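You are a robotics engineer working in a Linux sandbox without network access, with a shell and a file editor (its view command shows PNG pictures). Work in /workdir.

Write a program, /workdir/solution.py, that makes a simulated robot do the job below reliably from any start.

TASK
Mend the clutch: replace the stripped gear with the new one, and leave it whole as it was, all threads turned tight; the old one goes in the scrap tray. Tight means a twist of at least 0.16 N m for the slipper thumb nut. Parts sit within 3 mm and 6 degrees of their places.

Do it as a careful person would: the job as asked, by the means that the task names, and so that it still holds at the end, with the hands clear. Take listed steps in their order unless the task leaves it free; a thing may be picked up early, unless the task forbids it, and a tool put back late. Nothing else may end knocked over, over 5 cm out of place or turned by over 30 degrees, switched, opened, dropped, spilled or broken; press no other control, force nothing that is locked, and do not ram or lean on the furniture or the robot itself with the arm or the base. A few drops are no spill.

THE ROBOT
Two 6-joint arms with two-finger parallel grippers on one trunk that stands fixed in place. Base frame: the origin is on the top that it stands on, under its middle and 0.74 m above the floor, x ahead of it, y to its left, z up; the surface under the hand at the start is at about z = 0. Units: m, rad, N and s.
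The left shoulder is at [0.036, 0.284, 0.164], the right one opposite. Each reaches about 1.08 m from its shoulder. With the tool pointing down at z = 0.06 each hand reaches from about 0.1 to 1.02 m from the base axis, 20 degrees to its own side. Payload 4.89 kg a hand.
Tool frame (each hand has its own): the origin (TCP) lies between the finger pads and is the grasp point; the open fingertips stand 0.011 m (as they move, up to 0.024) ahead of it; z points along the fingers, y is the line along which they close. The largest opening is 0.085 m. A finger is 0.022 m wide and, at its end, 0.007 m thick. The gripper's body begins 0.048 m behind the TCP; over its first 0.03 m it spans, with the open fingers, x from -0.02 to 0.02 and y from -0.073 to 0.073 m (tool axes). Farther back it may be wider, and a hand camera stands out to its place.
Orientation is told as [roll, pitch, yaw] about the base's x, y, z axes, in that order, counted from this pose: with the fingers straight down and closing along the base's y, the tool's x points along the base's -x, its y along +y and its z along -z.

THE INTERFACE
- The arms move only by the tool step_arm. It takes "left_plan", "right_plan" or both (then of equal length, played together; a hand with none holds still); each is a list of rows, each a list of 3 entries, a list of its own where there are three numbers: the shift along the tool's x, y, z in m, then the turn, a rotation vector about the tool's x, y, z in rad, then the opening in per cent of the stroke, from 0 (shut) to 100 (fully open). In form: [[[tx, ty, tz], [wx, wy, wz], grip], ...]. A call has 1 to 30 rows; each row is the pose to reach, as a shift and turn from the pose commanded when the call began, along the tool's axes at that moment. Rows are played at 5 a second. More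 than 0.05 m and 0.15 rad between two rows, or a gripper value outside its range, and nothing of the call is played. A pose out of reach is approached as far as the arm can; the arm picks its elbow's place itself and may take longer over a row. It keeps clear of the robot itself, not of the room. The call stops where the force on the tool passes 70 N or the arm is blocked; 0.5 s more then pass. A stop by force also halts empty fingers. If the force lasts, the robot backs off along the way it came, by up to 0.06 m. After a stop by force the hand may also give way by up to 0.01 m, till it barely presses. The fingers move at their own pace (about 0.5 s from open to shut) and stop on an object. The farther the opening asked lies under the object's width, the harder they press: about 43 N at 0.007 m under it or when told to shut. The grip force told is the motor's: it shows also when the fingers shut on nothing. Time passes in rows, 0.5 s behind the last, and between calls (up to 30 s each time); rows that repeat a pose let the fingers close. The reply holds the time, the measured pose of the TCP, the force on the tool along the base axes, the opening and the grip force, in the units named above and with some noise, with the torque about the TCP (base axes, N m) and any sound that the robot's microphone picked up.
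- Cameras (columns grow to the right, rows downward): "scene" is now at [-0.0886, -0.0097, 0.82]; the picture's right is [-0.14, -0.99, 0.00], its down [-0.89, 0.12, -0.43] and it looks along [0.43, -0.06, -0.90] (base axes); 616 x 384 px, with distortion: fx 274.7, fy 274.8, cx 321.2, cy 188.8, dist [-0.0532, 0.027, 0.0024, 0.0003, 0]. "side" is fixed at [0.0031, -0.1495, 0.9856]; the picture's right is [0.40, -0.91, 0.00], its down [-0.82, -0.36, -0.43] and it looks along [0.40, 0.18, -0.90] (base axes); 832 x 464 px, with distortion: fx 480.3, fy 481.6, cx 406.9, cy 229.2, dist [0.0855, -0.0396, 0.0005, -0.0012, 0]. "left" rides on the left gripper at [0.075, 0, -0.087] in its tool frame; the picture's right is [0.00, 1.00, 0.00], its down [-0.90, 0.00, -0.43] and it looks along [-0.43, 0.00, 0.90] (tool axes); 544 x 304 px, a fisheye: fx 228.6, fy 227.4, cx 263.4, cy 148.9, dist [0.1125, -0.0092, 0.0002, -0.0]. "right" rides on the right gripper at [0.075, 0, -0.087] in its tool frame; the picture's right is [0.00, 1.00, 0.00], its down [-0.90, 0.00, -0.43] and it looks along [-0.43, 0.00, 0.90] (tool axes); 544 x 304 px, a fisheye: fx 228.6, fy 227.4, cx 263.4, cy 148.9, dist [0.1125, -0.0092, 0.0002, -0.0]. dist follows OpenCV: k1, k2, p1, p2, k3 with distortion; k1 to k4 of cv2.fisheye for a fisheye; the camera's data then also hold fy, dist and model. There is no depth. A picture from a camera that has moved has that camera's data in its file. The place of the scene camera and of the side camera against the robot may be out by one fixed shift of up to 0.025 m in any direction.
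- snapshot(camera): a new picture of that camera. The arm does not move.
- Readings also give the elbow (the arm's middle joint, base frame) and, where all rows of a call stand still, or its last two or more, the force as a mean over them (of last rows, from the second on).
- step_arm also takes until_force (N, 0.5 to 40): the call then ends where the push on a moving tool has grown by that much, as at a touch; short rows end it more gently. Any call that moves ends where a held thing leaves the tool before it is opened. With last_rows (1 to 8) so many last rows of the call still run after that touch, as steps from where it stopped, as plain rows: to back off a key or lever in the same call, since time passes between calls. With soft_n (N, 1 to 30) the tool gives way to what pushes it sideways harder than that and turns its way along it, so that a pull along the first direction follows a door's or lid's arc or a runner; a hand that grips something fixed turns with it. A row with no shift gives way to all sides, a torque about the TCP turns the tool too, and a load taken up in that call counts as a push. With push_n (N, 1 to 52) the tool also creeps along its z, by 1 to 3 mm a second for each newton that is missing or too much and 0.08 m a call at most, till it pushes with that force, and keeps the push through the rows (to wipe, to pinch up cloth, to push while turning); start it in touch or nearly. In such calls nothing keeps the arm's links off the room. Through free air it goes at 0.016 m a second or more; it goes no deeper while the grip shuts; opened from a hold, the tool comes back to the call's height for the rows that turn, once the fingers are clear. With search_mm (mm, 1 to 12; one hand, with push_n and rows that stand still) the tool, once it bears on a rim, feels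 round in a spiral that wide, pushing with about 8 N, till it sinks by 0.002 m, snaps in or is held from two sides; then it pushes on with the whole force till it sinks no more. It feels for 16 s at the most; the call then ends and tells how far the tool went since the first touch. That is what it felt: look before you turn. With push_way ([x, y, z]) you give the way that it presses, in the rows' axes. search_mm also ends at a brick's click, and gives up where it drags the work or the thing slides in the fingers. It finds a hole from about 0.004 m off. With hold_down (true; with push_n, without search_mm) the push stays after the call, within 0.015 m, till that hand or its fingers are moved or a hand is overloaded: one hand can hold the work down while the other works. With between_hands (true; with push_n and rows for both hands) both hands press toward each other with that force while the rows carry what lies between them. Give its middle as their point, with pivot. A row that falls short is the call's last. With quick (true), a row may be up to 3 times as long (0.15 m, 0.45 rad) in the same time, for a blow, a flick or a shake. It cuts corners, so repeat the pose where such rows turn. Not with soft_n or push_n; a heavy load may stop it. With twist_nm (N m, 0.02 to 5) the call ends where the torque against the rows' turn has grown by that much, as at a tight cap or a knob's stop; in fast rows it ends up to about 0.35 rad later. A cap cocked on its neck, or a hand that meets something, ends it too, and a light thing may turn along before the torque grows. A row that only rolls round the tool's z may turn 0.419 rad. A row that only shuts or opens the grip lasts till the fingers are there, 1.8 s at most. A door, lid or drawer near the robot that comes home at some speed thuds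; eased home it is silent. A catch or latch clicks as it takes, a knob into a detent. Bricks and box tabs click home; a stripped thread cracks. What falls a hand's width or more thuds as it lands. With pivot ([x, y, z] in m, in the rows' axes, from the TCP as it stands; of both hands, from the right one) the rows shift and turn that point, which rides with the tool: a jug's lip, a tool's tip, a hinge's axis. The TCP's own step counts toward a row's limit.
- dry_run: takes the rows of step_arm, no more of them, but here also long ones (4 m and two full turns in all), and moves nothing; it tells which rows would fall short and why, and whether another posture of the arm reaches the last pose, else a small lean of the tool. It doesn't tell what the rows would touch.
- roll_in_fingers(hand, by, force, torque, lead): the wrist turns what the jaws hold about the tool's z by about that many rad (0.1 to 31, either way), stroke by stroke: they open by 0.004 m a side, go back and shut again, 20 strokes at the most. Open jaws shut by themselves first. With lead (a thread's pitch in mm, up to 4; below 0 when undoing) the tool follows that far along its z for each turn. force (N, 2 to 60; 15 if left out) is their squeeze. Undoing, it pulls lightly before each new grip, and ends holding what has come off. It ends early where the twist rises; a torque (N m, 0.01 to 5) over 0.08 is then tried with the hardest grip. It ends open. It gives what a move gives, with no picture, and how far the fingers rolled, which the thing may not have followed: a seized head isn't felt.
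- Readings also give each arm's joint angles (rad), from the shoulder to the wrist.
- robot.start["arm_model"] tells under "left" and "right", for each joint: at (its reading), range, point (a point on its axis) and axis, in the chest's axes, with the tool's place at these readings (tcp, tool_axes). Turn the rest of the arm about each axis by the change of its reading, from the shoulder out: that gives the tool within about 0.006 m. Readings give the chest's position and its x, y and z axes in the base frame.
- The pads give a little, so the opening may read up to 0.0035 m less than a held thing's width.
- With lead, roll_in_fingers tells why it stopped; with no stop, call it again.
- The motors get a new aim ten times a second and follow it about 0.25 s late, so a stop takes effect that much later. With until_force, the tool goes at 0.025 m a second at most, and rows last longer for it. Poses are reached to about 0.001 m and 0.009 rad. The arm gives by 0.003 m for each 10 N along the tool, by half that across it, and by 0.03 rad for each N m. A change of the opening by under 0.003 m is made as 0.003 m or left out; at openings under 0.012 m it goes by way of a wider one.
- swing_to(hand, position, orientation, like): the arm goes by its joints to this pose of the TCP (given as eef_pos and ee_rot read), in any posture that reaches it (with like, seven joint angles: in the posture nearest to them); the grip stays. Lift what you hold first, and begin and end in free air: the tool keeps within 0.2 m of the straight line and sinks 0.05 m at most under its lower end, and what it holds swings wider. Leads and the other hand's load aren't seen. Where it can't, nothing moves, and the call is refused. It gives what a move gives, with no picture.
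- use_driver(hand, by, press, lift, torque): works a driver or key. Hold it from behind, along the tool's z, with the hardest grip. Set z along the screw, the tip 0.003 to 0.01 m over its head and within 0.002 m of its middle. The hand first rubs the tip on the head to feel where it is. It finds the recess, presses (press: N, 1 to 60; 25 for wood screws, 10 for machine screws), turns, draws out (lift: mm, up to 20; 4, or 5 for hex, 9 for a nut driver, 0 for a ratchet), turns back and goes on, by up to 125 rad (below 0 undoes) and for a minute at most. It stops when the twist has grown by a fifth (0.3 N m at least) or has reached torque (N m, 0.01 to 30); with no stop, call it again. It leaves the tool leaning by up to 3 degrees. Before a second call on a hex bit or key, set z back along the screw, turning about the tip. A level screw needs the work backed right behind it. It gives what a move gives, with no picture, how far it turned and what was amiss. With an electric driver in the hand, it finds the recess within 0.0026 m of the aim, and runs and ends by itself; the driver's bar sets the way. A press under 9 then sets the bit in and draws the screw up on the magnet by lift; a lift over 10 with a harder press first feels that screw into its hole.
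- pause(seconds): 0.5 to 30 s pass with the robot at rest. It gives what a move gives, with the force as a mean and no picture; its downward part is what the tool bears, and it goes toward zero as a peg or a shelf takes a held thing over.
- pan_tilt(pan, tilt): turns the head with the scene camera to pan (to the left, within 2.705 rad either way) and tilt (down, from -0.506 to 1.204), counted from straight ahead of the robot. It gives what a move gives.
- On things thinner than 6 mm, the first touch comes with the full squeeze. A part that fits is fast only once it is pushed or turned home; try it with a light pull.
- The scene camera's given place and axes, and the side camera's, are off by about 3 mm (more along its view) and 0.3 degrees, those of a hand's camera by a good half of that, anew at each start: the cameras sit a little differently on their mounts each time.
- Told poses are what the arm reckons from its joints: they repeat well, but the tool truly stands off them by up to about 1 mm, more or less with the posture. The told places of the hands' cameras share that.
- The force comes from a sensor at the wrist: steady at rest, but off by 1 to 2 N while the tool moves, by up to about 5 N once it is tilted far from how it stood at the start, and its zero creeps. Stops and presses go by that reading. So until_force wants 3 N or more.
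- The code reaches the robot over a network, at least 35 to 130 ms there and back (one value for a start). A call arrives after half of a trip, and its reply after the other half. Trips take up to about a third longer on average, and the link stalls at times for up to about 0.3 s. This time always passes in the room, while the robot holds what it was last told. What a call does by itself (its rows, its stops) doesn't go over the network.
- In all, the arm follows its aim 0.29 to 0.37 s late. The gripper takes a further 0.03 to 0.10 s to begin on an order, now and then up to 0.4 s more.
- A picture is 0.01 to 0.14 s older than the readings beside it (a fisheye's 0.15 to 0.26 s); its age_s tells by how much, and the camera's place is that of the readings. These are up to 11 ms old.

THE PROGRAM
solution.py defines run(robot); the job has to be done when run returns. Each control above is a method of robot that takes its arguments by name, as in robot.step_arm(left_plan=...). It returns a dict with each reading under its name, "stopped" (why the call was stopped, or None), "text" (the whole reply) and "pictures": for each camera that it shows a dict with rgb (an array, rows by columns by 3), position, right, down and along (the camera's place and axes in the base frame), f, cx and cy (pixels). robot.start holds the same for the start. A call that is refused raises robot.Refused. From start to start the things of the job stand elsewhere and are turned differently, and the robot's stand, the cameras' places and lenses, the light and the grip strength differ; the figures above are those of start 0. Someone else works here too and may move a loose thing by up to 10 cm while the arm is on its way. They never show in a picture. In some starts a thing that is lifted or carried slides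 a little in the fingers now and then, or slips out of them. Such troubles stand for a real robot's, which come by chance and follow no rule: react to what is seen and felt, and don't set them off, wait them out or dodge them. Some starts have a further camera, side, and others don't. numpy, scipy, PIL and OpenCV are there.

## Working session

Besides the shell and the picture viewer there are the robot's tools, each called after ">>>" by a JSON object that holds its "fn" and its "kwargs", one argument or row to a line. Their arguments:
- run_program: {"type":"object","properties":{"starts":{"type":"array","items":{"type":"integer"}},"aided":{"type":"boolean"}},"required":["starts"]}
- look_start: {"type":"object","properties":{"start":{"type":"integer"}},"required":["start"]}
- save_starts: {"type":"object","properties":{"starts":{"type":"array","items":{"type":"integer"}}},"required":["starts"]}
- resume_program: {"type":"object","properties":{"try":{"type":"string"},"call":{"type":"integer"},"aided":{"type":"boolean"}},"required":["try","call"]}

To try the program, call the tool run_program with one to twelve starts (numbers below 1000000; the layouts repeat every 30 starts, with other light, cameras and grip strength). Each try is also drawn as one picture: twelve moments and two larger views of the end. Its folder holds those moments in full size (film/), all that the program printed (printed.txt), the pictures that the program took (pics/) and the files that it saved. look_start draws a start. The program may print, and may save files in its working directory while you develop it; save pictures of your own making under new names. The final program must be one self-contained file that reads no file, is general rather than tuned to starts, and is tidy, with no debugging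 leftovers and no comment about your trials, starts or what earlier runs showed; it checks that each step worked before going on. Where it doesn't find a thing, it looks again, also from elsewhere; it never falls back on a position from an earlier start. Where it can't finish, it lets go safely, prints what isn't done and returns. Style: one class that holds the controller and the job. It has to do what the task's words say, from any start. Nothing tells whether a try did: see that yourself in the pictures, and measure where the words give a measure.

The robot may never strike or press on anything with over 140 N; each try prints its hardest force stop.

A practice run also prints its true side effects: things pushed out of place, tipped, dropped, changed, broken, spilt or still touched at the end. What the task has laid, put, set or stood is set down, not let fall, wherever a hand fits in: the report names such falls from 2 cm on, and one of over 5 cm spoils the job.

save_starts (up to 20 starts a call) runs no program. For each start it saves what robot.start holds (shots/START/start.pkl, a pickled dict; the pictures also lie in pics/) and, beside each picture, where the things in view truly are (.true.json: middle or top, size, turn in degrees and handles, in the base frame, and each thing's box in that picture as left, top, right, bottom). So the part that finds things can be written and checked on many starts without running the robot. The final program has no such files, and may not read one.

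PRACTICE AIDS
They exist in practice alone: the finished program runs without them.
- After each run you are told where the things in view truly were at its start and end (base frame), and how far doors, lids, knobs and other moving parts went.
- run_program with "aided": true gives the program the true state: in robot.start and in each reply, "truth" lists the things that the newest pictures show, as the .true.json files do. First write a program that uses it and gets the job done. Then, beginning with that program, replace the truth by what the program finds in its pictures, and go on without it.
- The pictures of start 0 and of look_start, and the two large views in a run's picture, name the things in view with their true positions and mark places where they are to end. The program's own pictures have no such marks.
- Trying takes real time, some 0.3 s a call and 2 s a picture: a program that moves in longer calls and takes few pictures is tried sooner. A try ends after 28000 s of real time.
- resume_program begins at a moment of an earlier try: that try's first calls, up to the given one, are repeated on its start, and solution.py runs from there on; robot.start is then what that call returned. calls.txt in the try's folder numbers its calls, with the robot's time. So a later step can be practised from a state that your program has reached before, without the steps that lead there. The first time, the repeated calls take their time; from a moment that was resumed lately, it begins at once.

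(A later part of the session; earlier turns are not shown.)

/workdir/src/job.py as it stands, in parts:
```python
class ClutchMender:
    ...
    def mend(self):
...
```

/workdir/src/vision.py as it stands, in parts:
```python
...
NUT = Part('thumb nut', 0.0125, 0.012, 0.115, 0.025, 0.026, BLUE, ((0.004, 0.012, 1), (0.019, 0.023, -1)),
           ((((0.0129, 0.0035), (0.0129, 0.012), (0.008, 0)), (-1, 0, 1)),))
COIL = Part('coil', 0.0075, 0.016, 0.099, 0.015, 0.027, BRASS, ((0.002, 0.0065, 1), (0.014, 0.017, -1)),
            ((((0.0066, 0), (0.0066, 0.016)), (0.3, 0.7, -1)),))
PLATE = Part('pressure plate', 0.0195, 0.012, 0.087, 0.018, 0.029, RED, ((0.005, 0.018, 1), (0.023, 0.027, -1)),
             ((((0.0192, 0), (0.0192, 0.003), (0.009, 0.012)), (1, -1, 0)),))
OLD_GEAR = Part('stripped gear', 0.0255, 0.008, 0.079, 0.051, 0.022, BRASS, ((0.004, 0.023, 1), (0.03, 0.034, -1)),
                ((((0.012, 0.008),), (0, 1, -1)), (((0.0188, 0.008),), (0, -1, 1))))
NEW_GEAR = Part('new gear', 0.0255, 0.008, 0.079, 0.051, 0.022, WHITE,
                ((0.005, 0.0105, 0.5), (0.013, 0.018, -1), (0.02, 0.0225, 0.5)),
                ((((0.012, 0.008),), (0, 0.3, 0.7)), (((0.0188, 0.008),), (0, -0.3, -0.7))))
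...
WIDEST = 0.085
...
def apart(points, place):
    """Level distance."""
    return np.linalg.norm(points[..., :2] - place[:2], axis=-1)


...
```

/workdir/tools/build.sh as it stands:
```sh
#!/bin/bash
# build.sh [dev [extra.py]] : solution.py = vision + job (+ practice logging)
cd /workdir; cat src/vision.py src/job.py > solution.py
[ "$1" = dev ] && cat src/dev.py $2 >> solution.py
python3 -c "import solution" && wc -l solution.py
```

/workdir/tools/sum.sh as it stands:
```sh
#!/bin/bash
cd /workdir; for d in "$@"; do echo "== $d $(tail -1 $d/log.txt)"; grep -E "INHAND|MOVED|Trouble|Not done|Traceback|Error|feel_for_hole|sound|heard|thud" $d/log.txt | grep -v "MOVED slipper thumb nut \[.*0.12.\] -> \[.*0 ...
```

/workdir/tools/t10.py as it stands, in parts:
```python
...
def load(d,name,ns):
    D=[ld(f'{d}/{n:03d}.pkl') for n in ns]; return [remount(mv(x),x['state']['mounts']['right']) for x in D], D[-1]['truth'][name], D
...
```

```bash
cd /workdir && cp -r src src_v2; N=8 tools/sum.sh runs/027*; for d in runs/027*; do echo $d $(grep -E "^END slipper (coil|thumb)" $d/log.txt | tr '\n' ' '); done
```

```text
== runs/027_start150 CLOCK 695.4 calls 262
== runs/027_start160 CLOCK 714.4 calls 270
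185 feel_for_hole -> None | tcp [0.1897, 0.101, 0.1156] F [0.5, 0.4, 0.6] w 0.018
    245 INHAND slipper thumb nut [ 0.7  0.8 20.   0. ] -> [ 1.5 -0.2 16.6  0. ] t 531.9
== runs/027_start161 CLOCK 707.2 calls 267
== runs/027_start162 CLOCK 716.0 calls 272
157 feel_for_hole -> None | tcp [0.2409, 0.0001, 0.1007] F [-0.2, -0.2, 1.7] w 0.0512
== runs/027_start163 CLOCK 734.5 calls 301
    173 MOVED pressure plate [0.271, 0.162, 0.006] -> [0.338, 0.132, 0.006] -89.0 0 t 420.2 hand [0.2693, 0.162, 0.0692]
Trouble: the pressure plate has moved.
217 feel_for_hole -> None | tcp [0.1899, 0.0485, 0.116] F [-1.3, 0.9, 2.3] w 0.018
== runs/027_start164 CLOCK 716.4 calls 299
    243 INHAND slipper thumb nut [ 0.5  0.5 20.6  0. ] -> [ 1.2  0.4 16.3  0. ] t 498.1
Trouble: the thumb nut needs a new grip.
    271 INHAND slipper thumb nut [-0.1  0.9 19.9  0. ] -> [-0.3  0.6 17.2  0. ] t 537.2
== runs/027_start165 CLOCK 744.5 calls 268
== runs/027_start166 CLOCK 670.6 calls 266
== runs/027_start169 CLOCK 693.4 calls 269
== runs/027_start170 CLOCK 701.3 calls 269
158 feel_for_hole -> None | tcp [0.2401, -0.0003, 0.1005] F [-1.3, 0.4, -0.1] w 0.0503
== runs/027_start171 CLOCK 746.5 calls 295
    228 MOVED slipper thumb nut [0.285, 0.018, 0.006] -> [0.362, -0.02, 0.006] -43.0 0 t 510.8 hand [0.2845, 0.0177, 0.067]
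Trouble: the thumb nut has moved.
== runs/027_start172 CLOCK 717.4 calls 268
runs/027_start150 END slipper coil [0.24, 0.0, 0.107] -90.0 0 END slipper thumb nut [0.24, 0.0, 0.121] -92.0 0
runs/027_start160 END slipper coil [0.19, 0.101, 0.107] -90.0 0 END slipper thumb nut [0.19, 0.1, 0.121] -90.0 0
runs/027_start161 END slipper coil [0.24, -0.05, 0.107] -90.0 0 END slipper thumb nut [0.24, -0.05, 0.121] -93.0 0
runs/027_start162 END slipper coil [0.24, 0.0, 0.107] -90.0 0 END slipper thumb nut [0.24, 0.0, 0.121] -93.0 0
runs/027_start163 END slipper coil [0.19, 0.05, 0.107] -89.0 0 END slipper thumb nut [0.19, 0.05, 0.121] -93.0 0
runs/027_start164 END slipper coil [0.24, 0.05, 0.107] -90.0 0 END slipper thumb nut [0.24, 0.05, 0.121] -94.0 0
runs/027_start165 END slipper coil [0.19, 0.0, 0.107] -90.0 0 END slipper thumb nut [0.19, 0.0, 0.121] -91.0 0
runs/027_start166 END slipper coil [0.19, 0.05, 0.107] -108.0 0 END slipper thumb nut [0.19, 0.05, 0.121] -91.0 0
runs/027_start169 END slipper coil [0.141, -0.049, 0.107] -90.0 0 END slipper thumb nut [0.14, -0.05, 0.121] -91.0 0
runs/027_start170 END slipper coil [0.24, 0.001, 0.107] -87.0 0 END slipper thumb nut [0.24, 0.0, 0.121] -95.0 0
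runs/027_start171 END slipper coil [0.19, 0.05, 0.107] -71.0 0 END slipper thumb nut [0.19, 0.05, 0.121] -51.0 0
runs/027_start172 END slipper coil [0.24, -0.05, 0.107] -90.0 0 END slipper thumb nut [0.24, -0.05, 0.121] -95.0 0
```

```bash
cd /workdir && tail -22 runs/027_start171/log.txt | cut -c1-330; echo; grep -B14 -A6 "needs a new grip" runs/027_start164/log.txt | cut -c1-200
```

```text
263 seize thumb nut [ 0.3609 -0.0212  0.    ] -> None | tcp [0.3611, -0.0208, 0.0259] F [-0.2, 0.4, 0.6] w 0.0256 in_hand [0.0004 0.     0.0259] [([0.362, -0.021, 0.006], -43.0, 0)]
269 in-hand fit thumb nut [ 0.11 -0.    0.  ] 0.98
272 lower 0.1429 -> True | tcp [0.1899, 0.0487, 0.1469] F [-0.4, 0.2, 0.5] w 0.0248
275 slip_on 0.1210 -> None  in_hand [0.0004 0.     0.0259] []
279 height_on_shaft view thumb nut [0.1895 0.049 ] -> 0.0063 
    283 roll_in_fingers fingers rolled: 18.85 t 642.7
    283 MOVED slipper thumb nut [0.19, 0.05, 0.127] -> [0.19, 0.05, 0.124] -56.0 0 t 642.7 hand [0.1899, 0.0489, 0.1435]
283 roll 1 ->  | tcp [0.1899, 0.0489, 0.1435] F [-0.2, 0.2, -0.2] w 0.038
    284 roll_in_fingers fingers rolled: 15.708 t 705.4
    284 MOVED slipper thumb nut [0.19, 0.05, 0.124] -> [0.19, 0.05, 0.121] 125.0 0 t 705.4 hand [0.1902, 0.0493, 0.1401]
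284 roll 1 ->  | tcp [0.1902, 0.0493, 0.1401] F [-0.7, 0.0, -0.3] w 0.038
    285 roll_in_fingers fingers rolled: 2.74 | stopped: the twist at the wrist rose to the torque asked for t 731.8
285 roll 1 -> the twist at the wrist rose to the torque asked for | tcp [0.1899, 0.0497, 0.1401] F [0.3, 0.9, 0.1] w 0.038
291 height_on_shaft view thumb nut [0.1895 0.049 ] -> 0.0003 
293 screw_on thumb nut -> None  in_hand [0.0004 0.     0.0259] [([0.19, 0.05, 0.121], -51.0, 0)]
The clutch is mended.
END new gear [0.19, 0.05, 0.083] -123.0 0
END pressure plate [0.19, 0.05, 0.093] -90.0 0
END slipper coil [0.19, 0.05, 0.107] -71.0 0
END slipper thumb nut [0.19, 0.05, 0.121] -51.0 0
END stripped gear [0.282, -0.12, 0.008] -90.0 0
CLOCK 746.5 calls 295

221 slip_on 0.0990 -> None  in_hand [0.0001 0.     0.027 ] []
225 height_on_shaft view coil [0.24   0.0504] -> 0.0004 
231 sight view thumb nut [0.3358 0.0024 0.    ] 0.0150 -> [[0.3357 0.0026 0.    ]] 
231 find thumb nut -> [0.3357 0.0026 0.    ] 
234 lower 0.0660 6 0.0050 -> False | tcp [0.3359, 0.003, 0.0656] F [-0.4, -0.4, 0.3] w 0.0397
236 sight view thumb nut [0.3357 0.0026 0.    ] 0.0080 -> [[0.3358 0.0024 0.    ]] 
238 lower 0.0260 -> False | tcp [0.3358, 0.0027, 0.0264] F [-0.4, 0.4, 0.3] w 0.0397
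239 seize thumb nut [0.3358 0.0024 0.    ] -> None | tcp [0.3357, 0.0027, 0.0264] F [-0.5, 0.1, 0.3] w 0.0249 in_hand [0.0003 0.     0.0264] [([0.336, 0.002, 0.006], -55.0, 0)]
    243 INHAND slipper thumb nut [ 0.5  0.5 20.6  0. ] -> [ 1.2  0.4 16.3  0. ] t 498.1
245 in-hand fit thumb nut [-2.58  0.    0.  ] 0.89
251 lower 0.0414 5 0.0050 -> False | tcp [0.3354, 0.035, 0.0416] F [-0.2, 0.1, 0.1] w 0.0244
252 lower 0.0204 3 -> True | tcp [0.3357, 0.0343, 0.024] F [-0.7, 0.0, 0.7] w 0.0244
255 set_down 0 -> None 
255 park -> None  in_hand [0.0003 0.     0.0264] []
Trouble: the thumb nut needs a new grip.
259 sight view thumb nut [0.336  0.0341 0.    ] 0.0150 -> [[0.3359 0.0336 0.    ]] 
259 find thumb nut -> [0.3359 0.0336 0.    ] 
262 lower 0.0660 6 0.0050 -> False | tcp [0.3368, 0.0342, 0.0668] F [-0.8, -0.2, 0.0] w 0.0397
264 sight view thumb nut [0.3359 0.0336 0.    ] 0.0080 -> [[0.3362 0.0341 0.    ]] 
267 lower 0.0260 -> False | tcp [0.3369, 0.0347, 0.026] F [-0.7, 0.1, 0.3] w 0.0397
268 seize thumb nut [0.3362 0.0341 0.    ] -> None | tcp [0.3369, 0.0347, 0.0261] F [-0.8, 0.2, 0.1] w 0.0249 in_hand [-0.0003  0.      0.0261] [([0.337, 0.034, 0.006], -37.0, 0)]
```

```bash
cd /workdir && for d in runs/01[678]_* runs/027*; do python3 - $d <<'E'
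import sys,re
L=open(sys.argv[1]+'/log.txt').read().split('\n')
seize=[l for l in L if ' seize thumb nut' in l]
yaws=[re.findall(r'\], (-?[\d.]+), \d+\)',l) for l in seize]
rolls=[re.findall(r'rolled: (-?[\d.]+)',l)[0] for l in L if 'fingers rolled' in l]
end=[l for l in L if l.startswith('END slipper thumb')]
last=[l for l in L if ' roll 1 ' in l]
print(sys.argv[1][5:], [y[0] if y else None for y in yaws], ' '.join(rolls), end[0][22:] if end else '', re.findall(r'tcp \[.*?\]',last[-1]) if last else '')
E
done; grep -n "" runs/027_start171/calls.txt | sed -n '283,288p' | cut -c1-300
```

```text
016_start14 ['-90.0', '-60.0'] -14.678 -15.708 -9.425 18.85 15.708 2.618 [0.24, 0.05, 0.121] -96.0 0 ['tcp [0.2409, 0.0493, 0.1399]']
016_start18 ['-90.0', '-43.0'] -11.537 -12.566 -12.566 -3.142 18.85 15.708 2.653 [0.24, 0.05, 0.121] -97.0 0 ['tcp [0.2401, 0.0497, 0.1398]']
016_start19 ['-90.0', '-20.0'] -14.678 -12.566 -12.566 18.85 15.708 2.234 [0.14, -0.05, 0.121] -92.0 0 ['tcp [0.14, -0.0504, 0.1411]']
016_start2 ['-90.0', '-55.0'] -14.486 -12.566 -12.566 19.024 15.708 2.653 [0.24, 0.0, 0.121] -93.0 0 ['tcp [0.2402, -0.0003, 0.1379]']
017_start17 []  [0.24, 0.0, 0.121] -90.0 0 
017_start20 ['-90.0', '-59.0'] -11.537 -12.392 -12.566 -3.142 19.024 15.708 2.653 [0.24, 0.0, 0.121] -99.0 0 ['tcp [0.2404, -0.0001, 0.1409]']
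017_start21 ['-90.0', '-38.0'] -14.678 -12.566 -12.566 18.85 15.708 2.199 [0.19, 0.05, 0.121] -92.0 0 ['tcp [0.1901, 0.0504, 0.1407]']
017_start22 ['-90.0', '-21.0'] -14.504 -15.708 -9.425 19.024 15.708 2.758 [0.24, -0.05, 0.121] -93.0 0 ['tcp [0.24, -0.0503, 0.1409]']
017_start23 ['-90.0', '-56.0'] -14.504 -12.566 -12.566 19.024 15.708 2.199 [0.24, 0.0, 0.121] -93.0 0 ['tcp [0.2395, 0.0003, 0.1413]']
017_start24 ['-90.0', '-16.0'] -14.486 -12.566 -12.566 19.024 15.708 2.251 [0.24, 0.0, 0.121] -86.0 0 ['tcp [0.2401, 0.0001, 0.1402]']
017_start25 []  [0.24, 0.0, 0.121] -90.0 0 
017_start26 ['-90.0', '-58.0'] -14.504 -12.566 -12.566 19.024 15.708 2.217 [0.24, 0.0, 0.121] -96.0 0 ['tcp [0.2398, 0.0001, 0.1407]']
017_start27 ['-90.0', '-20.0'] -14.504 -15.708 -9.425 19.024 15.708 2.74 [0.24, 0.0, 0.121] -94.0 0 ['tcp [0.2397, 0.0003, 0.1411]']
017_start28 ['-90.0', '-14.0'] -14.486 -12.566 -12.566 19.199 15.533 2.723 [0.24, 0.0, 0.121] -89.0 0 ['tcp [0.2398, 0.0003, 0.1399]']
017_start29 ['-90.0', '-45.0'] -14.853 -12.392 -12.741 18.85 15.708 2.217 [0.19, 0.0, 0.121] -95.0 0 ['tcp [0.1901, -0.0004, 0.1394]']
017_start40 ['-90.0', '-52.0'] -14.661 -12.566 -12.566 18.85 15.708 3.473 [0.19, 0.1, 0.121] -112.0 0 ['tcp [0.1902, 0.1004, 0.1417]']
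018_start101 ['-90.0', '-19.0'] -14.504 -15.708 -9.425 19.024 15.708 2.827 [0.24, -0.05, 0.121] -94.0 0 ['tcp [0.2403, -0.0502, 0.1403]']
018_start102 ['-90.0', '-55.0'] -14.486 -12.566 -12.566 19.024 15.708 2.653 [0.24, 0.0, 0.121] -92.0 0 ['tcp [0.2406, 0.0004, 0.1405]']
018_start103 ['-90.0', '-38.0'] -14.678 -12.566 -12.566 18.85 15.708 2.583 [0.19, 0.05, 0.121] -93.0 0 ['tcp [0.1899, 0.0499, 0.1382]']
018_start104 ['-90.0', '-55.0'] -11.537 -12.566 -12.566 -3.142 19.024 15.708 2.723 [0.24, 0.05, 0.121] -92.0 0 ['tcp [0.24, 0.0502, 0.1406]']
018_start105 ['-90.0', '-56.0'] -11.537 -12.566 -12.566 -3.142 18.85 15.708 2.199 [0.19, 0.0, 0.121] -90.0 0 ['tcp [0.1896, 0.0003, 0.1404]']
018_start106 ['-90.0', '-55.0'] -14.661 -12.566 -12.566 18.85 15.708 2.182 [0.19, 0.05, 0.121] -89.0 0 ['tcp [0.1899, 0.0501, 0.1404]']
018_start107 ['-90.0', '-19.0'] -14.504 -15.708 -9.425 19.024 15.708 2.74 [0.24, 0.0, 0.121] -94.0 0 ['tcp [0.2394, 0.0008, 0.1384]']
018_start108 ['-90.0', '-55.0'] -14.678 -12.392 -12.741 19.024 15.708 2.67 [0.24, 0.05, 0.121] -93.0 0 ['tcp [0.2402, 0.0504, 0.1394]']
018_start109 ['-90.0', '-21.0'] -14.678 -15.708 -9.425 18.85 15.708 2.601 [0.14, -0.05, 0.121] -19.0 0 ['tcp [0.1401, -0.0496, 0.1403]']
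018_start118 ['-90.0', '-19.0'] -14.486 -12.566 -12.566 19.024 15.708 2.723 [0.24, 0.0, 0.121] -94.0 0 ['tcp [0.2401, 0.0005, 0.141]']
018_start17 ['-90.0', '-18.0'] -14.486 -12.566 -12.566 19.024 15.708 2.234 [0.24, 0.0, 0.121] -88.0 0 ['tcp [0.2403, 0.0002, 0.1411]']
018_start25 ['-90.0', '-55.0'] -14.504 -12.566 -12.566 19.024 15.708 2.688 [0.24, 0.0, 0.121] -93.0 0 ['tcp [0.2402, -0.0001, 0.1413]']
027_start150 ['-90.0', '-72.0'] -14.486 -15.708 -9.425 19.024 15.708 2.705 [0.24, 0.0, 0.121] -92.0 0 ['tcp [0.2396, 0.0001, 0.1399]']
027_start160 ['-90.0', '-37.0'] -14.661 -12.566 -12.566 18.85 15.708 2.67 [0.19, 0.1, 0.121] -90.0 0 ['tcp [0.1903, 0.1007, 0.1402]']
027_start161 ['-90.0', '-19.0'] -14.504 -12.566 -12.566 19.199 15.533 2.705 [0.24, -0.05, 0.121] -93.0 0 ['tcp [0.2401, -0.0498, 0.1399]']
027_start162 ['-90.0', '-19.0'] -14.504 -12.566 -12.566 19.024 15.708 2.688 [0.24, 0.0, 0.121] -93.0 0 ['tcp [0.2409, 0.0008, 0.1384]']
027_start163 ['-90.0', '-56.0'] -14.661 -12.566 -12.566 18.85 15.708 2.234 [0.19, 0.05, 0.121] -93.0 0 ['tcp [0.1894, 0.0497, 0.1399]']
027_start164 ['-90.0', '-55.0', '-37.0'] -14.678 -15.533 -9.425 19.024 15.708 2.758 [0.24, 0.05, 0.121] -94.0 0 ['tcp [0.2402, 0.05, 0.1403]']
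027_start165 ['-90.0', '-55.0'] -11.537 -12.566 -12.566 -3.142 18.85 15.708 2.583 [0.19, 0.0, 0.121] -91.0 0 ['tcp [0.1903, 0.0001, 0.1382]']
027_start166 ['-90.0', '-37.0'] -14.661 -12.566 -12.566 18.85 15.708 2.286 [0.19, 0.05, 0.121] -91.0 0 ['tcp [0.19, 0.0498, 0.1406]']
027_start169 ['-90.0', '-37.0'] -14.661 -12.566 -12.566 18.85 15.708 2.234 [0.14, -0.05, 0.121] -91.0 0 ['tcp [0.14, -0.0498, 0.1383]']
027_start170 ['-90.0', '-74.0'] -14.504 -12.566 -12.566 19.024 15.708 2.705 [0.24, 0.0, 0.121] -95.0 0 ['tcp [0.2401, -0.0001, 0.1408]']
027_start171 ['-90.0', '-43.0'] -14.678 -15.708 -9.425 18.85 15.708 2.74 [0.19, 0.05, 0.121] -51.0 0 ['tcp [0.1899, 0.0497, 0.1401]']
027_start172 ['-90.0', '-19.0'] -14.504 -12.566 -12.566 19.199 15.708 2.635 [0.24, -0.05, 0.121] -95.0 0 ['tcp [0.2402, -0.0496, 0.1384]']
283:283 642.7 s roll_in_fingers
284:284 705.4 s roll_in_fingers
285:285 731.8 s roll_in_fingers
286:286 732.9 s step_arm
287:287 734.0 s step_arm
288:288 734.1 s dry_run
```

```bash
cd /workdir && for d in runs/018_start109 runs/018_start108 runs/017_start40 runs/027*; do python3 - $d <<'E'
import sys,re,pickle
L=open(sys.argv[1]+'/log.txt').read().split('\n')
ns=[int(l.split()[0]) for l in L if ' height_on_shaft view thumb nut' in l]
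T=[pickle.load(open(f'{sys.argv[1]}/{n:03d}.pkl','rb'))['truth']['slipper thumb nut'] for n in ns[-2:]]
print(sys.argv[1][5:], [(t['centre'][2],t['yaw']) for t in T], 'beyond six turns:', (T[0]['yaw']-T[1]['yaw']+180)%360-180)
E
done
```

```text
018_start109 [(0.127, -21.0), (0.121, -19.0)] beyond six turns: -2.0
018_start108 [(0.127, -91.0), (0.121, -93.0)] beyond six turns: 2.0
017_start40 [(0.127, -108.0), (0.121, -112.0)] beyond six turns: 4.0
027_start150 [(0.127, -90.0), (0.121, -92.0)] beyond six turns: 2.0
027_start160 [(0.127, -91.0), (0.121, -90.0)] beyond six turns: -1.0
027_start161 [(0.127, -91.0), (0.121, -93.0)] beyond six turns: 2.0
027_start162 [(0.127, -91.0), (0.121, -93.0)] beyond six turns: 2.0
027_start163 [(0.127, -92.0), (0.121, -93.0)] beyond six turns: 1.0
027_start164 [(0.127, -91.0), (0.121, -94.0)] beyond six turns: 3.0
027_start165 [(0.127, -91.0), (0.121, -91.0)] beyond six turns: 0.0
027_start166 [(0.127, -91.0), (0.121, -91.0)] beyond six turns: 0.0
027_start169 [(0.127, -90.0), (0.121, -91.0)] beyond six turns: 1.0
027_start170 [(0.127, -92.0), (0.121, -95.0)] beyond six turns: 3.0
027_start171 [(0.127, -53.0), (0.121, -51.0)] beyond six turns: -2.0
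027_start172 [(0.127, -91.0), (0.121, -95.0)] beyond six turns: 4.0
```

```bash
cd /workdir
cat > tools/e11.py <<'E'

def experiment(m):
    spy = m.robot
    rng = np.random.default_rng(int(np.asarray(spy.start['pictures']['scene']['rgb']).sum()))
    victim, way = [(NUT, 0), (COIL, 0), (PLATE, 0), (OLD_GEAR, 0), (NEW_GEAR, 1), (PLATE, 1), (COIL, 1), (NUT, 1)][rng.integers(8)]
    state = {'done': False}
    plain = m.call
    def call(control, **k):
        rows = k.get('right_plan')
        if control == 'step_arm' and rows and not state['done'] and m.held is victim and np.hypot(*rows[-1][0][:2]) > 0.04 \
                and (apart(m.aims['right'].tcp, m.shaft) > 0.02) == way:
            state['done'] = True
            rows = [list(r) for r in (rows + [rows[-1]] * 9)[:30]]
            i = rng.integers(0, max(len(k['right_plan']) - 2, 1))
            for r in rows[i:i + 4]: r[2] = 100 * (victim.width + .012) / WIDEST
            print('Trouble-test: DROP', victim.name, 'way', way, 'row', i, 'of', len(k['right_plan']))
            k['right_plan'] = rows
        return plain(control, **k)
    m.call = call
    m.mend()
E
tools/build.sh dev tools/e11.py
```

```text
963 solution.py
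```

>>> {"fn": "run_program", "kwargs": {
  "starts": [181,182,183,184,185,186,187,188,189,203,206,209],
  "aided": true
}}

```text
start 181: the program ran to its end; ended at 792 s after 342 calls; force stops 0; side effects: none; picture: runs/028_start181/film.png
truly, at the start (base frame, m): new gear middle [0.281, 0.189, 0.02], turned -84.0 degrees; pressure plate middle [0.24, 0.05, 0.093], turned -90.0 degrees; slipper coil middle [0.24, 0.05, 0.107], turned -90.0 degrees; slipper thumb nut middle [0.24, 0.05, 0.121], turned -90.0 degrees; stripped gear middle [0.24, 0.05, 0.083], turned -90.0 degrees; scrap tray top [0.332, -0.12, 0.004], turned -90.0 degrees; leaflet middle [0.519, 0.56, 0.133], turned -90.0 degrees; leaflet middle [0.569, 0.096, 0.133], turned -87.0 degrees; buggy wheel middle [0.6, -0.27, 0.013], turned 90.0 degrees; scrap tray middle [0.332, -0.12, 0.012], turned -90.0 degrees; buggy wheel middle [0.615, -0.35, 0.013], turned 115.0 degrees; buggy wheel middle [0.53, -0.38, 0.013], turned 165.0 degrees; short green coil middle [0.323, 0.409, 0.042], turned -90.0 degrees; rod end middle [0.323, 0.355, 0.027], turned -90.0 degrees
truly, at the end (base frame, m): new gear middle [0.24, 0.05, 0.083], turned -84.0 degrees; pressure plate middle [0.24, 0.05, 0.093], turned -90.0 degrees; slipper coil middle [0.24, 0.05, 0.107], turned 2.0 degrees; slipper thumb nut middle [0.24, 0.05, 0.121], turned -160.0 degrees; stripped gear middle [0.332, -0.119, 0.008], turned -90.0 degrees; scrap tray top [0.332, -0.12, 0.004], turned -90.0 degrees
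Trouble: the coil has moved. Trouble-test: DROP thumb nut way 1 row 1 of 6 Trouble: the thumb nut slipped out of the fingers. The clutch is mended.

start 182: the program ran to its end; ended at 580 s after 259 calls; force stops 0; side effects: none; picture: runs/028_start182/film.png
truly, at the start (base frame, m): new gear middle [0.261, 0.185, 0.02], turned -101.0 degrees; pressure plate middle [0.24, 0.0, 0.093], turned -90.0 degrees; slipper coil middle [0.24, 0.0, 0.107], turned -90.0 degrees; slipper thumb nut middle [0.24, 0.0, 0.121], turned -90.0 degrees; stripped gear middle [0.24, 0.0, 0.083], turned -90.0 degrees; scrap tray top [0.332, -0.17, 0.004], turned -90.0 degrees; leaflet middle [0.519, 0.51, 0.133], turned -90.0 degrees; leaflet middle [0.533, 0.059, 0.133], turned -92.0 degrees; buggy wheel middle [0.6, -0.32, 0.013], turned 90.0 degrees; short green coil middle [0.323, 0.359, 0.042], turned -90.0 degrees; rod end middle [0.323, 0.305, 0.027], turned -90.0 degrees; scrap tray middle [0.332, -0.17, 0.012], turned -90.0 degrees
truly, at the end (base frame, m): new gear middle [0.261, 0.185, 0.02], turned -101.0 degrees; pressure plate middle [0.24, 0.0, 0.093], turned -90.0 degrees; slipper coil middle [0.379, -0.103, 0.007], turned -33.0 degrees; slipper thumb nut middle [0.336, 0.049, 0.006], turned -19.0 degrees; stripped gear middle [0.24, 0.0, 0.083], turned -90.0 degrees; scrap tray top [0.332, -0.17, 0.004], turned -90.0 degrees
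Trouble-test: DROP coil way 0 row 5 of 9 Trouble: the coil slipped out of the fingers. Trouble: the fingers met something beside the coil. Trouble: the hand met something on its way down. Trouble: the hand met something on its way down. Trouble: the fingers met something beside the coil. Trouble: the fingers met something beside the coil. Not done: take off the coil, take off the pressure plate, scrap the stripped gear, put on

start 183: the program ran to its end; ended at 831 s after 344 calls; force stops 0; side effects: none; picture: runs/028_start183/film.png
truly, at the start (base frame, m): new gear middle [0.163, 0.155, 0.02], turned -100.0 degrees; pressure plate middle [0.24, 0.0, 0.093], turned -90.0 degrees; slipper coil middle [0.24, 0.0, 0.107], turned -90.0 degrees; slipper thumb nut middle [0.24, 0.0, 0.121], turned -90.0 degrees; stripped gear middle [0.24, 0.0, 0.083], turned -90.0 degrees; scrap tray top [0.332, -0.17, 0.004], turned -90.0 degrees; leaflet middle [0.568, 0.002, 0.133], turned -94.0 degrees; rod end middle [0.323, 0.305, 0.027], turned -90.0 degrees; short green coil middle [0.323, 0.359, 0.042], turned -90.0 degrees; leaflet middle [0.519, 0.51, 0.133], turned -90.0 degrees; buggy wheel middle [0.6, -0.32, 0.013], turned 90.0 degrees; scrap tray middle [0.332, -0.17, 0.012], turned -90.0 degrees; peg board middle [0.285, 0.332, 0.01], turned -90.0 degrees; spring cup middle [0.251, 0.305, 0.019], turned -90.0 degrees; buggy wheel middle [0.615, -0.4, 0.013], turned 115.0 degrees; buggy wheel middle [0.53, -0.43, 0.013], turned 165.0 degrees
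truly, at the end (base frame, m): new gear middle [0.24, 0.0, 0.083], turned -100.0 degrees; pressure plate middle [0.24, 0.0, 0.093], turned -88.0 degrees; slipper coil middle [0.24, 0.0, 0.107], turned -89.0 degrees; slipper thumb nut middle [0.24, 0.0, 0.121], turned -173.0 degrees; stripped gear middle [0.332, -0.17, 0.008], turned -90.0 degrees; scrap tray top [0.332, -0.17, 0.004], turned -90.0 degrees
Trouble: the thumb nut has moved. Trouble-test: DROP thumb nut way 1 row 9 of 14 Trouble: the thumb nut slipped out of the fingers. The clutch is mended.

start 184: the program ran to its end; ended at 759 s after 323 calls; force stops 0; side effects: none; picture: runs/028_start184/film.png
truly, at the start (base frame, m): new gear middle [0.176, 0.146, 0.02], turned -91.0 degrees; pressure plate middle [0.19, -0.05, 0.093], turned -90.0 degrees; slipper thumb nut middle [0.19, -0.05, 0.121], turned -90.0 degrees; stripped gear middle [0.19, -0.05, 0.083], turned -90.0 degrees; scrap tray top [0.282, -0.22, 0.004], turned -90.0 degrees; leaflet middle [0.491, 0.005, 0.133], turned -88.0 degrees; buggy wheel middle [0.55, -0.37, 0.013], turned 90.0 degrees; buggy wheel middle [0.565, -0.45, 0.013], turned 115.0 degrees; buggy wheel middle [0.48, -0.48, 0.013], turned 165.0 degrees; buggy wheel middle [0.54, -0.53, 0.013], turned 140.0 degrees; rod end middle [0.273, 0.255, 0.027], turned -90.0 degrees; leaflet middle [0.469, 0.46, 0.133], turned -90.0 degrees; short green coil middle [0.273, 0.309, 0.042], turned -90.0 degrees; scrap tray middle [0.282, -0.22, 0.012], turned -90.0 degrees; gear board middle [0.22, 0.145, 0.011], turned -91.0 degrees
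truly, at the end (base frame, m): new gear middle [0.19, -0.049, 0.083], turned -91.0 degrees; pressure plate middle [0.19, -0.05, 0.093], turned -90.0 degrees; slipper thumb nut middle [0.19, -0.05, 0.121], turned -91.0 degrees; stripped gear middle [0.285, -0.219, 0.008], turned -90.0 degrees; scrap tray top [0.282, -0.22, 0.004], turned -90.0 degrees
Trouble-test: DROP coil way 1 row 1 of 4 Trouble: the coil slipped out of the fingers. The clutch is mended.

start 185: the program ran to its end; ended at 723 s after 293 calls; force stops 0; side effects: none; picture: runs/028_start185/film.png
truly, at the start (base frame, m): new gear middle [0.198, 0.207, 0.02], turned -92.0 degrees; pressure plate middle [0.24, 0.05, 0.093], turned -90.0 degrees; slipper coil middle [0.24, 0.05, 0.107], turned -90.0 degrees; slipper thumb nut middle [0.24, 0.05, 0.121], turned -90.0 degrees; stripped gear middle [0.24, 0.05, 0.083], turned -90.0 degrees; scrap tray top [0.332, -0.12, 0.004], turned -90.0 degrees; leaflet middle [0.542, 0.042, 0.133], turned -86.0 degrees; buggy wheel middle [0.6, -0.27, 0.013], turned 90.0 degrees; rod end middle [0.323, 0.355, 0.027], turned -90.0 degrees; short green coil middle [0.323, 0.409, 0.042], turned -90.0 degrees; scrap tray middle [0.332, -0.12, 0.012], turned -90.0 degrees; leaflet middle [0.519, 0.56, 0.133], turned -90.0 degrees; buggy wheel middle [0.615, -0.35, 0.013], turned 115.0 degrees; buggy wheel middle [0.53, -0.38, 0.013], turned 165.0 degrees; spring cup middle [0.251, 0.355, 0.019], turned -90.0 degrees; peg board middle [0.285, 0.382, 0.01], turned -90.0 degrees
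truly, at the end (base frame, m): new gear middle [0.24, 0.05, 0.083], turned -92.0 degrees; pressure plate middle [0.24, 0.05, 0.093], turned -90.0 degrees; slipper coil middle [0.24, 0.049, 0.107], turned 123.0 degrees; slipper thumb nut middle [0.24, 0.05, 0.121], turned -92.0 degrees; stripped gear middle [0.332, -0.12, 0.008], turned -90.0 degrees; scrap tray top [0.332, -0.12, 0.004], turned -90.0 degrees
Trouble-test: DROP coil way 0 row 5 of 11 Trouble: the coil slipped out of the fingers. The clutch is mended.

start 186: the program ran to its end; ended at 958 s after 432 calls; force stops 0; side effects: none; picture: runs/028_start186/film.png
truly, at the start (base frame, m): new gear middle [0.095, 0.137, 0.02], turned -76.0 degrees; pressure plate middle [0.24, 0.0, 0.093], turned -90.0 degrees; slipper coil middle [0.24, 0.0, 0.107], turned -90.0 degrees; slipper thumb nut middle [0.24, 0.0, 0.121], turned -90.0 degrees; stripped gear middle [0.24, 0.0, 0.083], turned -90.0 degrees; scrap tray top [0.332, -0.17, 0.004], turned -90.0 degrees; leaflet middle [0.529, -0.059, 0.133], turned -91.0 degrees; buggy wheel middle [0.6, -0.32, 0.013], turned 90.0 degrees; leaflet middle [0.519, 0.51, 0.133], turned -90.0 degrees; scrap tray middle [0.332, -0.17, 0.012], turned -90.0 degrees; rod end middle [0.323, 0.305, 0.027], turned -90.0 degrees; short green coil middle [0.323, 0.359, 0.042], turned -90.0 degrees; buggy wheel middle [0.615, -0.4, 0.013], turned 115.0 degrees; buggy wheel middle [0.53, -0.43, 0.013], turned 165.0 degrees; buggy wheel middle [0.59, -0.48, 0.013], turned 140.0 degrees; peg board middle [0.285, 0.332, 0.01], turned -90.0 degrees
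truly, at the end (base frame, m): new gear middle [0.24, 0.0, 0.083], turned -77.0 degrees; pressure plate middle [0.24, 0.0, 0.093], turned -139.0 degrees; slipper coil middle [0.24, 0.0, 0.107], turned -72.0 degrees; slipper thumb nut middle [0.24, 0.0, 0.121], turned 50.0 degrees; stripped gear middle [0.332, -0.17, 0.008], turned -90.0 degrees; scrap tray top [0.332, -0.17, 0.004], turned -90.0 degrees; leaflet middle [0.529, -0.059, 0.133], turned -91.0 degrees
Trouble: the thumb nut slipped out of the fingers. Trouble: the pressure plate slipped out of the fingers. Trouble-test: DROP pressure plate way 1 row 1 of 4 Trouble: the pressure plate slipped out of the fingers. Trouble: the thumb nut needs a new grip. The clutch is mended.

start 187: the program ran to its end; ended at 806 s after 349 calls; force stops 0; side effects: none; picture: runs/028_start187/film.png
truly, at the start (base frame, m): new gear middle [0.184, 0.177, 0.02], turned -76.0 degrees; pressure plate middle [0.24, 0.0, 0.093], turned -90.0 degrees; slipper coil middle [0.24, 0.0, 0.107], turned -90.0 degrees; slipper thumb nut middle [0.24, 0.0, 0.121], turned -90.0 degrees; stripped gear middle [0.24, 0.0, 0.083], turned -90.0 degrees; scrap tray top [0.332, -0.17, 0.004], turned -90.0 degrees; leaflet middle [0.558, -0.033, 0.133], turned -96.0 degrees; buggy wheel middle [0.6, -0.32, 0.013], turned 90.0 degrees; rod end middle [0.323, 0.305, 0.027], turned -90.0 degrees; short green coil middle [0.323, 0.359, 0.042], turned -90.0 degrees; scrap tray middle [0.332, -0.17, 0.012], turned -90.0 degrees; leaflet middle [0.519, 0.51, 0.133], turned -90.0 degrees; buggy wheel middle [0.615, -0.4, 0.013], turned 115.0 degrees; buggy wheel middle [0.53, -0.43, 0.013], turned 165.0 degrees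; peg board middle [0.285, 0.332, 0.01], turned -90.0 degrees; spring cup middle [0.251, 0.305, 0.019], turned -90.0 degrees
truly, at the end (base frame, m): new gear middle [0.24, 0.0, 0.083], turned -82.0 degrees; pressure plate middle [0.24, 0.0, 0.093], turned -88.0 degrees; slipper coil middle [0.24, -0.001, 0.107], turned 24.0 degrees; slipper thumb nut middle [0.24, 0.0, 0.121], turned -93.0 degrees; stripped gear middle [0.333, -0.17, 0.008], turned -90.0 degrees; scrap tray top [0.332, -0.17, 0.004], turned -90.0 degrees
Trouble-test: DROP coil way 1 row 4 of 9 Trouble: the coil slipped out of the fingers. The clutch is mended.

start 188: the program ran to its end; ended at 798 s after 332 calls; force stops 0; side effects: none; picture: runs/028_start188/film.png
truly, at the start (base frame, m): new gear middle [0.261, 0.135, 0.02], turned -119.0 degrees; pressure plate middle [0.24, -0.05, 0.093], turned -90.0 degrees; slipper coil middle [0.24, -0.05, 0.107], turned -90.0 degrees; slipper thumb nut middle [0.24, -0.05, 0.121], turned -90.0 degrees; stripped gear middle [0.24, -0.05, 0.083], turned -90.0 degrees; scrap tray top [0.332, -0.22, 0.004], turned -90.0 degrees; leaflet middle [0.512, -0.052, 0.133], turned -91.0 degrees; rod end middle [0.323, 0.255, 0.027], turned -90.0 degrees; short green coil middle [0.323, 0.309, 0.042], turned -90.0 degrees; gear board middle [0.3, 0.113, 0.011], turned -119.0 degrees; buggy wheel middle [0.53, -0.48, 0.013], turned 165.0 degrees; buggy wheel middle [0.6, -0.37, 0.013], turned 90.0 degrees; buggy wheel middle [0.615, -0.45, 0.013], turned 115.0 degrees; leaflet middle [0.519, 0.46, 0.133], turned -90.0 degrees; buggy wheel middle [0.59, -0.53, 0.013], turned 140.0 degrees; peg board middle [0.285, 0.282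, 0.01], turned -90.0 degrees
truly, at the end (base frame, m): new gear middle [0.24, -0.05, 0.083], turned -122.0 degrees; pressure plate middle [0.24, -0.05, 0.093], turned -90.0 degrees; slipper coil middle [0.24, -0.05, 0.107], turned -90.0 degrees; slipper thumb nut middle [0.24, -0.05, 0.121], turned -94.0 degrees; stripped gear middle [0.332, -0.219, 0.008], turned -90.0 degrees; scrap tray top [0.332, -0.22, 0.004], turned -90.0 degrees; leaflet middle [0.512, -0.052, 0.133], turned -91.0 degrees
Trouble-test: DROP new gear way 1 row 1 of 6 Trouble: the new gear slipped out of the fingers. The clutch is mended.

start 189: the program ran to its end; ended at 777 s after 315 calls; force stops 0; side effects: none; picture: runs/028_start189/film.png
truly, at the start (base frame, m): new gear middle [0.165, 0.215, 0.02], turned -107.0 degrees; pressure plate middle [0.19, 0.05, 0.093], turned -90.0 degrees; slipper thumb nut middle [0.19, 0.05, 0.121], turned -90.0 degrees; stripped gear middle [0.19, 0.05, 0.083], turned -90.0 degrees; scrap tray top [0.282, -0.12, 0.004], turned -90.0 degrees; leaflet middle [0.525, 0.02, 0.133], turned -90.0 degrees; leaflet middle [0.469, 0.56, 0.133], turned -90.0 degrees; buggy wheel middle [0.55, -0.27, 0.013], turned 90.0 degrees; short green coil middle [0.273, 0.409, 0.042], turned -90.0 degrees; rod end middle [0.273, 0.355, 0.027], turned -90.0 degrees; scrap tray middle [0.282, -0.12, 0.012], turned -90.0 degrees
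truly, at the end (base frame, m): new gear middle [0.19, 0.05, 0.083], turned -107.0 degrees; pressure plate middle [0.19, 0.05, 0.093], turned -90.0 degrees; slipper coil middle [0.19, 0.05, 0.107], turned -89.0 degrees; slipper thumb nut middle [0.19, 0.05, 0.121], turned -88.0 degrees; stripped gear middle [0.281, -0.12, 0.008], turned -59.0 degrees; scrap tray top [0.282, -0.12, 0.004], turned -90.0 degrees
Trouble-test: DROP stripped gear way 0 row 2 of 5 Trouble: the stripped gear slipped out of the fingers. The clutch is mended.

start 203: the program ran to its end; ended at 782 s after 317 calls; force stops 0; side effects: none; picture: runs/028_start203/film.png
truly, at the start (base frame, m): new gear middle [0.242, 0.194, 0.02], turned -79.0 degrees; pressure plate middle [0.24, 0.0, 0.093], turned -90.0 degrees; slipper coil middle [0.24, 0.0, 0.107], turned -90.0 degrees; slipper thumb nut middle [0.24, 0.0, 0.121], turned -90.0 degrees; stripped gear middle [0.24, 0.0, 0.083], turned -90.0 degrees; scrap tray top [0.332, -0.17, 0.004], turned -90.0 degrees; leaflet middle [0.519, 0.51, 0.133], turned -90.0 degrees; leaflet middle [0.567, 0.05, 0.133], turned -85.0 degrees; buggy wheel middle [0.6, -0.32, 0.013], turned 90.0 degrees; short green coil middle [0.323, 0.359, 0.042], turned -90.0 degrees; rod end middle [0.323, 0.305, 0.027], turned -90.0 degrees; buggy wheel middle [0.53, -0.43, 0.013], turned 165.0 degrees; buggy wheel middle [0.615, -0.4, 0.013], turned 115.0 degrees; scrap tray middle [0.332, -0.17, 0.012], turned -90.0 degrees
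truly, at the end (base frame, m): new gear middle [0.24, 0.0, 0.083], turned -79.0 degrees; pressure plate middle [0.24, 0.0, 0.093], turned -112.0 degrees; slipper coil middle [0.24, 0.0, 0.107], turned -163.0 degrees; slipper thumb nut middle [0.24, 0.0, 0.121], turned -92.0 degrees; stripped gear middle [0.332, -0.17, 0.008], turned -90.0 degrees; scrap tray top [0.332, -0.17, 0.004], turned -90.0 degrees
Trouble-test: DROP coil way 1 row 1 of 4 Trouble: the coil slipped out of the fingers. The clutch is mended.

start 206: the program ran to its end; ended at 762 s after 313 calls; force stops 0; side effects: none; picture: runs/028_start206/film.png
truly, at the start (base frame, m): new gear middle [0.235, 0.171, 0.02], turned -119.0 degrees; pressure plate middle [0.24, 0.0, 0.093], turned -90.0 degrees; slipper coil middle [0.24, 0.0, 0.107], turned -90.0 degrees; slipper thumb nut middle [0.24, 0.0, 0.121], turned -90.0 degrees; stripped gear middle [0.24, 0.0, 0.083], turned -90.0 degrees; scrap tray top [0.332, -0.17, 0.004], turned -90.0 degrees; buggy wheel middle [0.6, -0.32, 0.013], turned 90.0 degrees; buggy wheel middle [0.615, -0.4, 0.013], turned 115.0 degrees; buggy wheel middle [0.53, -0.43, 0.013], turned 165.0 degrees; leaflet middle [0.519, 0.51, 0.133], turned -90.0 degrees; buggy wheel middle [0.59, -0.48, 0.013], turned 140.0 degrees; leaflet middle [0.552, -0.001, 0.133], turned -94.0 degrees; short green coil middle [0.323, 0.359, 0.042], turned -90.0 degrees; rod end middle [0.323, 0.305, 0.027], turned -90.0 degrees; scrap tray middle [0.332, -0.17, 0.012], turned -90.0 degrees; peg board middle [0.285, 0.332, 0.01], turned -90.0 degrees
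truly, at the end (base frame, m): new gear middle [0.24, 0.0, 0.083], turned -122.0 degrees; pressure plate middle [0.24, 0.0, 0.093], turned -84.0 degrees; slipper coil middle [0.24, 0.0, 0.107], turned 111.0 degrees; slipper thumb nut middle [0.24, 0.0, 0.121], turned -92.0 degrees; stripped gear middle [0.334, -0.17, 0.008], turned -85.0 degrees; scrap tray top [0.332, -0.17, 0.004], turned -90.0 degrees
Trouble-test: DROP coil way 1 row 1 of 9 Trouble: the coil slipped out of the fingers. The clutch is mended.

start 209: the program ran to its end; ended at 733 s after 290 calls; force stops 0; side effects: none; picture: runs/028_start209/film.png
truly, at the start (base frame, m): new gear middle [0.173, 0.17, 0.02], turned -108.0 degrees; pressure plate middle [0.19, 0.0, 0.093], turned -90.0 degrees; slipper coil middle [0.19, 0.0, 0.107], turned -90.0 degrees; slipper thumb nut middle [0.19, 0.0, 0.121], turned -90.0 degrees; stripped gear middle [0.19, 0.0, 0.083], turned -90.0 degrees; scrap tray top [0.282, -0.17, 0.004], turned -90.0 degrees; leaflet middle [0.49, 0.015, 0.133], turned -98.0 degrees; buggy wheel middle [0.55, -0.32, 0.013], turned 90.0 degrees; leaflet middle [0.469, 0.51, 0.133], turned -90.0 degrees; buggy wheel middle [0.565, -0.4, 0.013], turned 115.0 degrees; rod end middle [0.273, 0.305, 0.027], turned -90.0 degrees; short green coil middle [0.273, 0.359, 0.042], turned -90.0 degrees; scrap tray middle [0.282, -0.17, 0.012], turned -90.0 degrees; buggy wheel middle [0.48, -0.43, 0.013], turned 165.0 degrees
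truly, at the end (base frame, m): new gear middle [0.19, 0.0, 0.083], turned -108.0 degrees; pressure plate middle [0.19, 0.0, 0.093], turned -90.0 degrees; slipper coil middle [0.19, 0.0, 0.107], turned -138.0 degrees; slipper thumb nut middle [0.19, 0.0, 0.121], turned -95.0 degrees; stripped gear middle [0.282, -0.17, 0.008], turned -90.0 degrees; scrap tray top [0.282, -0.17, 0.004], turned -90.0 degrees
Trouble-test: DROP coil way 0 row 5 of 9 Trouble: the coil slipped out of the fingers. The clutch is mended.
```

```bash
cd /workdir && sed -n '/DROP/,$p' runs/028_start182/log.txt | cut -c1-175 | grep -vE "^END" | head -42; for d in runs/028*; do echo $d $(grep -E "^END (slipper|press)" $d/log.txt | awk '{print $3, $(NF-2), $NF}' | tr '\n' ' ') stand_up $(grep -c " stand_up " $d/log.txt); done
```

```text
Trouble-test: DROP coil way 0 row 5 of 9
    70 step_arm heard: thud t 294.2
    70 INHAND slipper coil [ 0.  -0.5 18.9  0. ] -> [ 87.2  43.9 172.6  90. ] t 294.2
Trouble: the coil slipped out of the fingers.
74 height_on_shaft view coil [ 0.2393 -0.0002] -> None 
78 height_on_shaft view coil [ 0.2393 -0.0002] -> None 
82 height_on_shaft view coil [ 0.2393 -0.0002] -> None 
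100 find_lie [view view view] coil [ 0.3779 -0.1047  0.    ] -> [ 0.3734 -0.1098  0.0065 -1.2708  0.9233] 
104 lower 0.0450 6 0.0050 -> False | tcp [0.3786, -0.1028, 0.0467] F [-0.7, -0.4, 1.8] w 0.0296
108 lower 0.0250 -> True | tcp [0.3789, -0.1038, 0.0467] F [-0.5, 0.9, 2.9] w 0.0296
Trouble: the fingers met something beside the coil.
113 height_on_shaft view coil [ 0.2393 -0.0002] -> None 
117 height_on_shaft view coil [ 0.2393 -0.0002] -> None 
121 height_on_shaft view coil [ 0.2393 -0.0002] -> None 
139 find_lie [view view view] coil [ 0.3779 -0.1037  0.    ] -> [ 0.3735 -0.11    0.0065 -1.2708  0.9233] 
143 lower 0.0450 6 0.0050 -> True | tcp [0.3786, -0.1028, 0.0469] F [0.3, -0.2, 0.9] w 0.0296
Trouble: the hand met something on its way down.
148 height_on_shaft view coil [ 0.2393 -0.0002] -> None 
152 height_on_shaft view coil [ 0.2393 -0.0002] -> None 
156 height_on_shaft view coil [ 0.2393 -0.0002] -> None 
174 find_lie [view view view] coil [ 0.3769 -0.1037  0.    ] -> [ 0.3735 -0.1099  0.007  -1.2708  0.9233] 
178 lower 0.0450 6 0.0050 -> True | tcp [0.3784, -0.103, 0.0467] F [0.2, -0.3, 1.0] w 0.0296
Trouble: the hand met something on its way down.
183 height_on_shaft view coil [ 0.2393 -0.0002] -> None 
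187 height_on_shaft view coil [ 0.2393 -0.0002] -> None 
191 height_on_shaft view coil [ 0.2393 -0.0002] -> None 
209 find_lie [view view view] coil [ 0.3779 -0.1037  0.    ] -> [ 0.3734 -0.1099  0.0063 -1.2708  0.9233] 
213 lower 0.0450 6 0.0050 -> False | tcp [0.3785, -0.1032, 0.0467] F [0.0, -0.2, 2.5] w 0.0296
217 lower 0.0250 -> True | tcp [0.3785, -0.1032, 0.0467] F [0.2, -0.3, 2.0] w 0.03
Trouble: the fingers met something beside the coil.
222 height_on_shaft view coil [ 0.2393 -0.0002] -> None 
226 height_on_shaft view coil [ 0.2393 -0.0002] -> None 
230 height_on_shaft view coil [ 0.2393 -0.0002] -> None 
248 find_lie [view view view] coil [ 0.3779 -0.1037  0.    ] -> [ 0.3733 -0.1097  0.0062 -1.2708  0.9233] 
252 lower 0.0450 6 0.0050 -> False | tcp [0.3787, -0.103, 0.0467] F [-0.3, -0.9, 2.3] w 0.0296
256 lower 0.0250 -> True | tcp [0.3779, -0.103, 0.0468] F [1.4, -0.2, 2.1] w 0.03
Trouble: the fingers met something beside the coil.
Not done: take off the coil, take off the pressure plate, scrap the stripped gear, put on the new gear, put on the pressure plate, put on the coil, screw the thumb nut tight.
CLOCK 579.6 calls 259
runs/028_start181 plate 0.093] 0 coil 0.107] 0 thumb 0.121] 0 stand_up 0
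runs/028_start182 plate 0.093] 0 coil 0.007] 90 thumb 0.006] 0 stand_up 0
runs/028_start183 plate 0.093] 0 coil 0.107] 0 thumb 0.121] 0 stand_up 0
runs/028_start184 plate 0.093] 0 thumb 0.121] 0 coil 0.107] 0 stand_up 0
runs/028_start185 plate 0.093] 0 coil 0.107] 180 thumb 0.121] 0 stand_up 0
runs/028_start186 plate 0.093] 0 coil 0.107] 0 thumb 0.121] 0 stand_up 1
runs/028_start187 plate 0.093] 0 coil 0.107] 0 thumb 0.121] 0 stand_up 0
runs/028_start188 plate 0.093] 0 coil 0.107] 0 thumb 0.121] 0 stand_up 0
runs/028_start189 plate 0.093] 0 thumb 0.121] 0 coil 0.107] 0 stand_up 0
runs/028_start203 plate 0.093] 0 coil 0.107] 0 thumb 0.121] 0 stand_up 0
runs/028_start206 plate 0.093] 0 coil 0.107] 180 thumb 0.121] 0 stand_up 0
runs/028_start209 plate 0.093] 0 coil 0.107] 0 thumb 0.121] 0 stand_up 0
```

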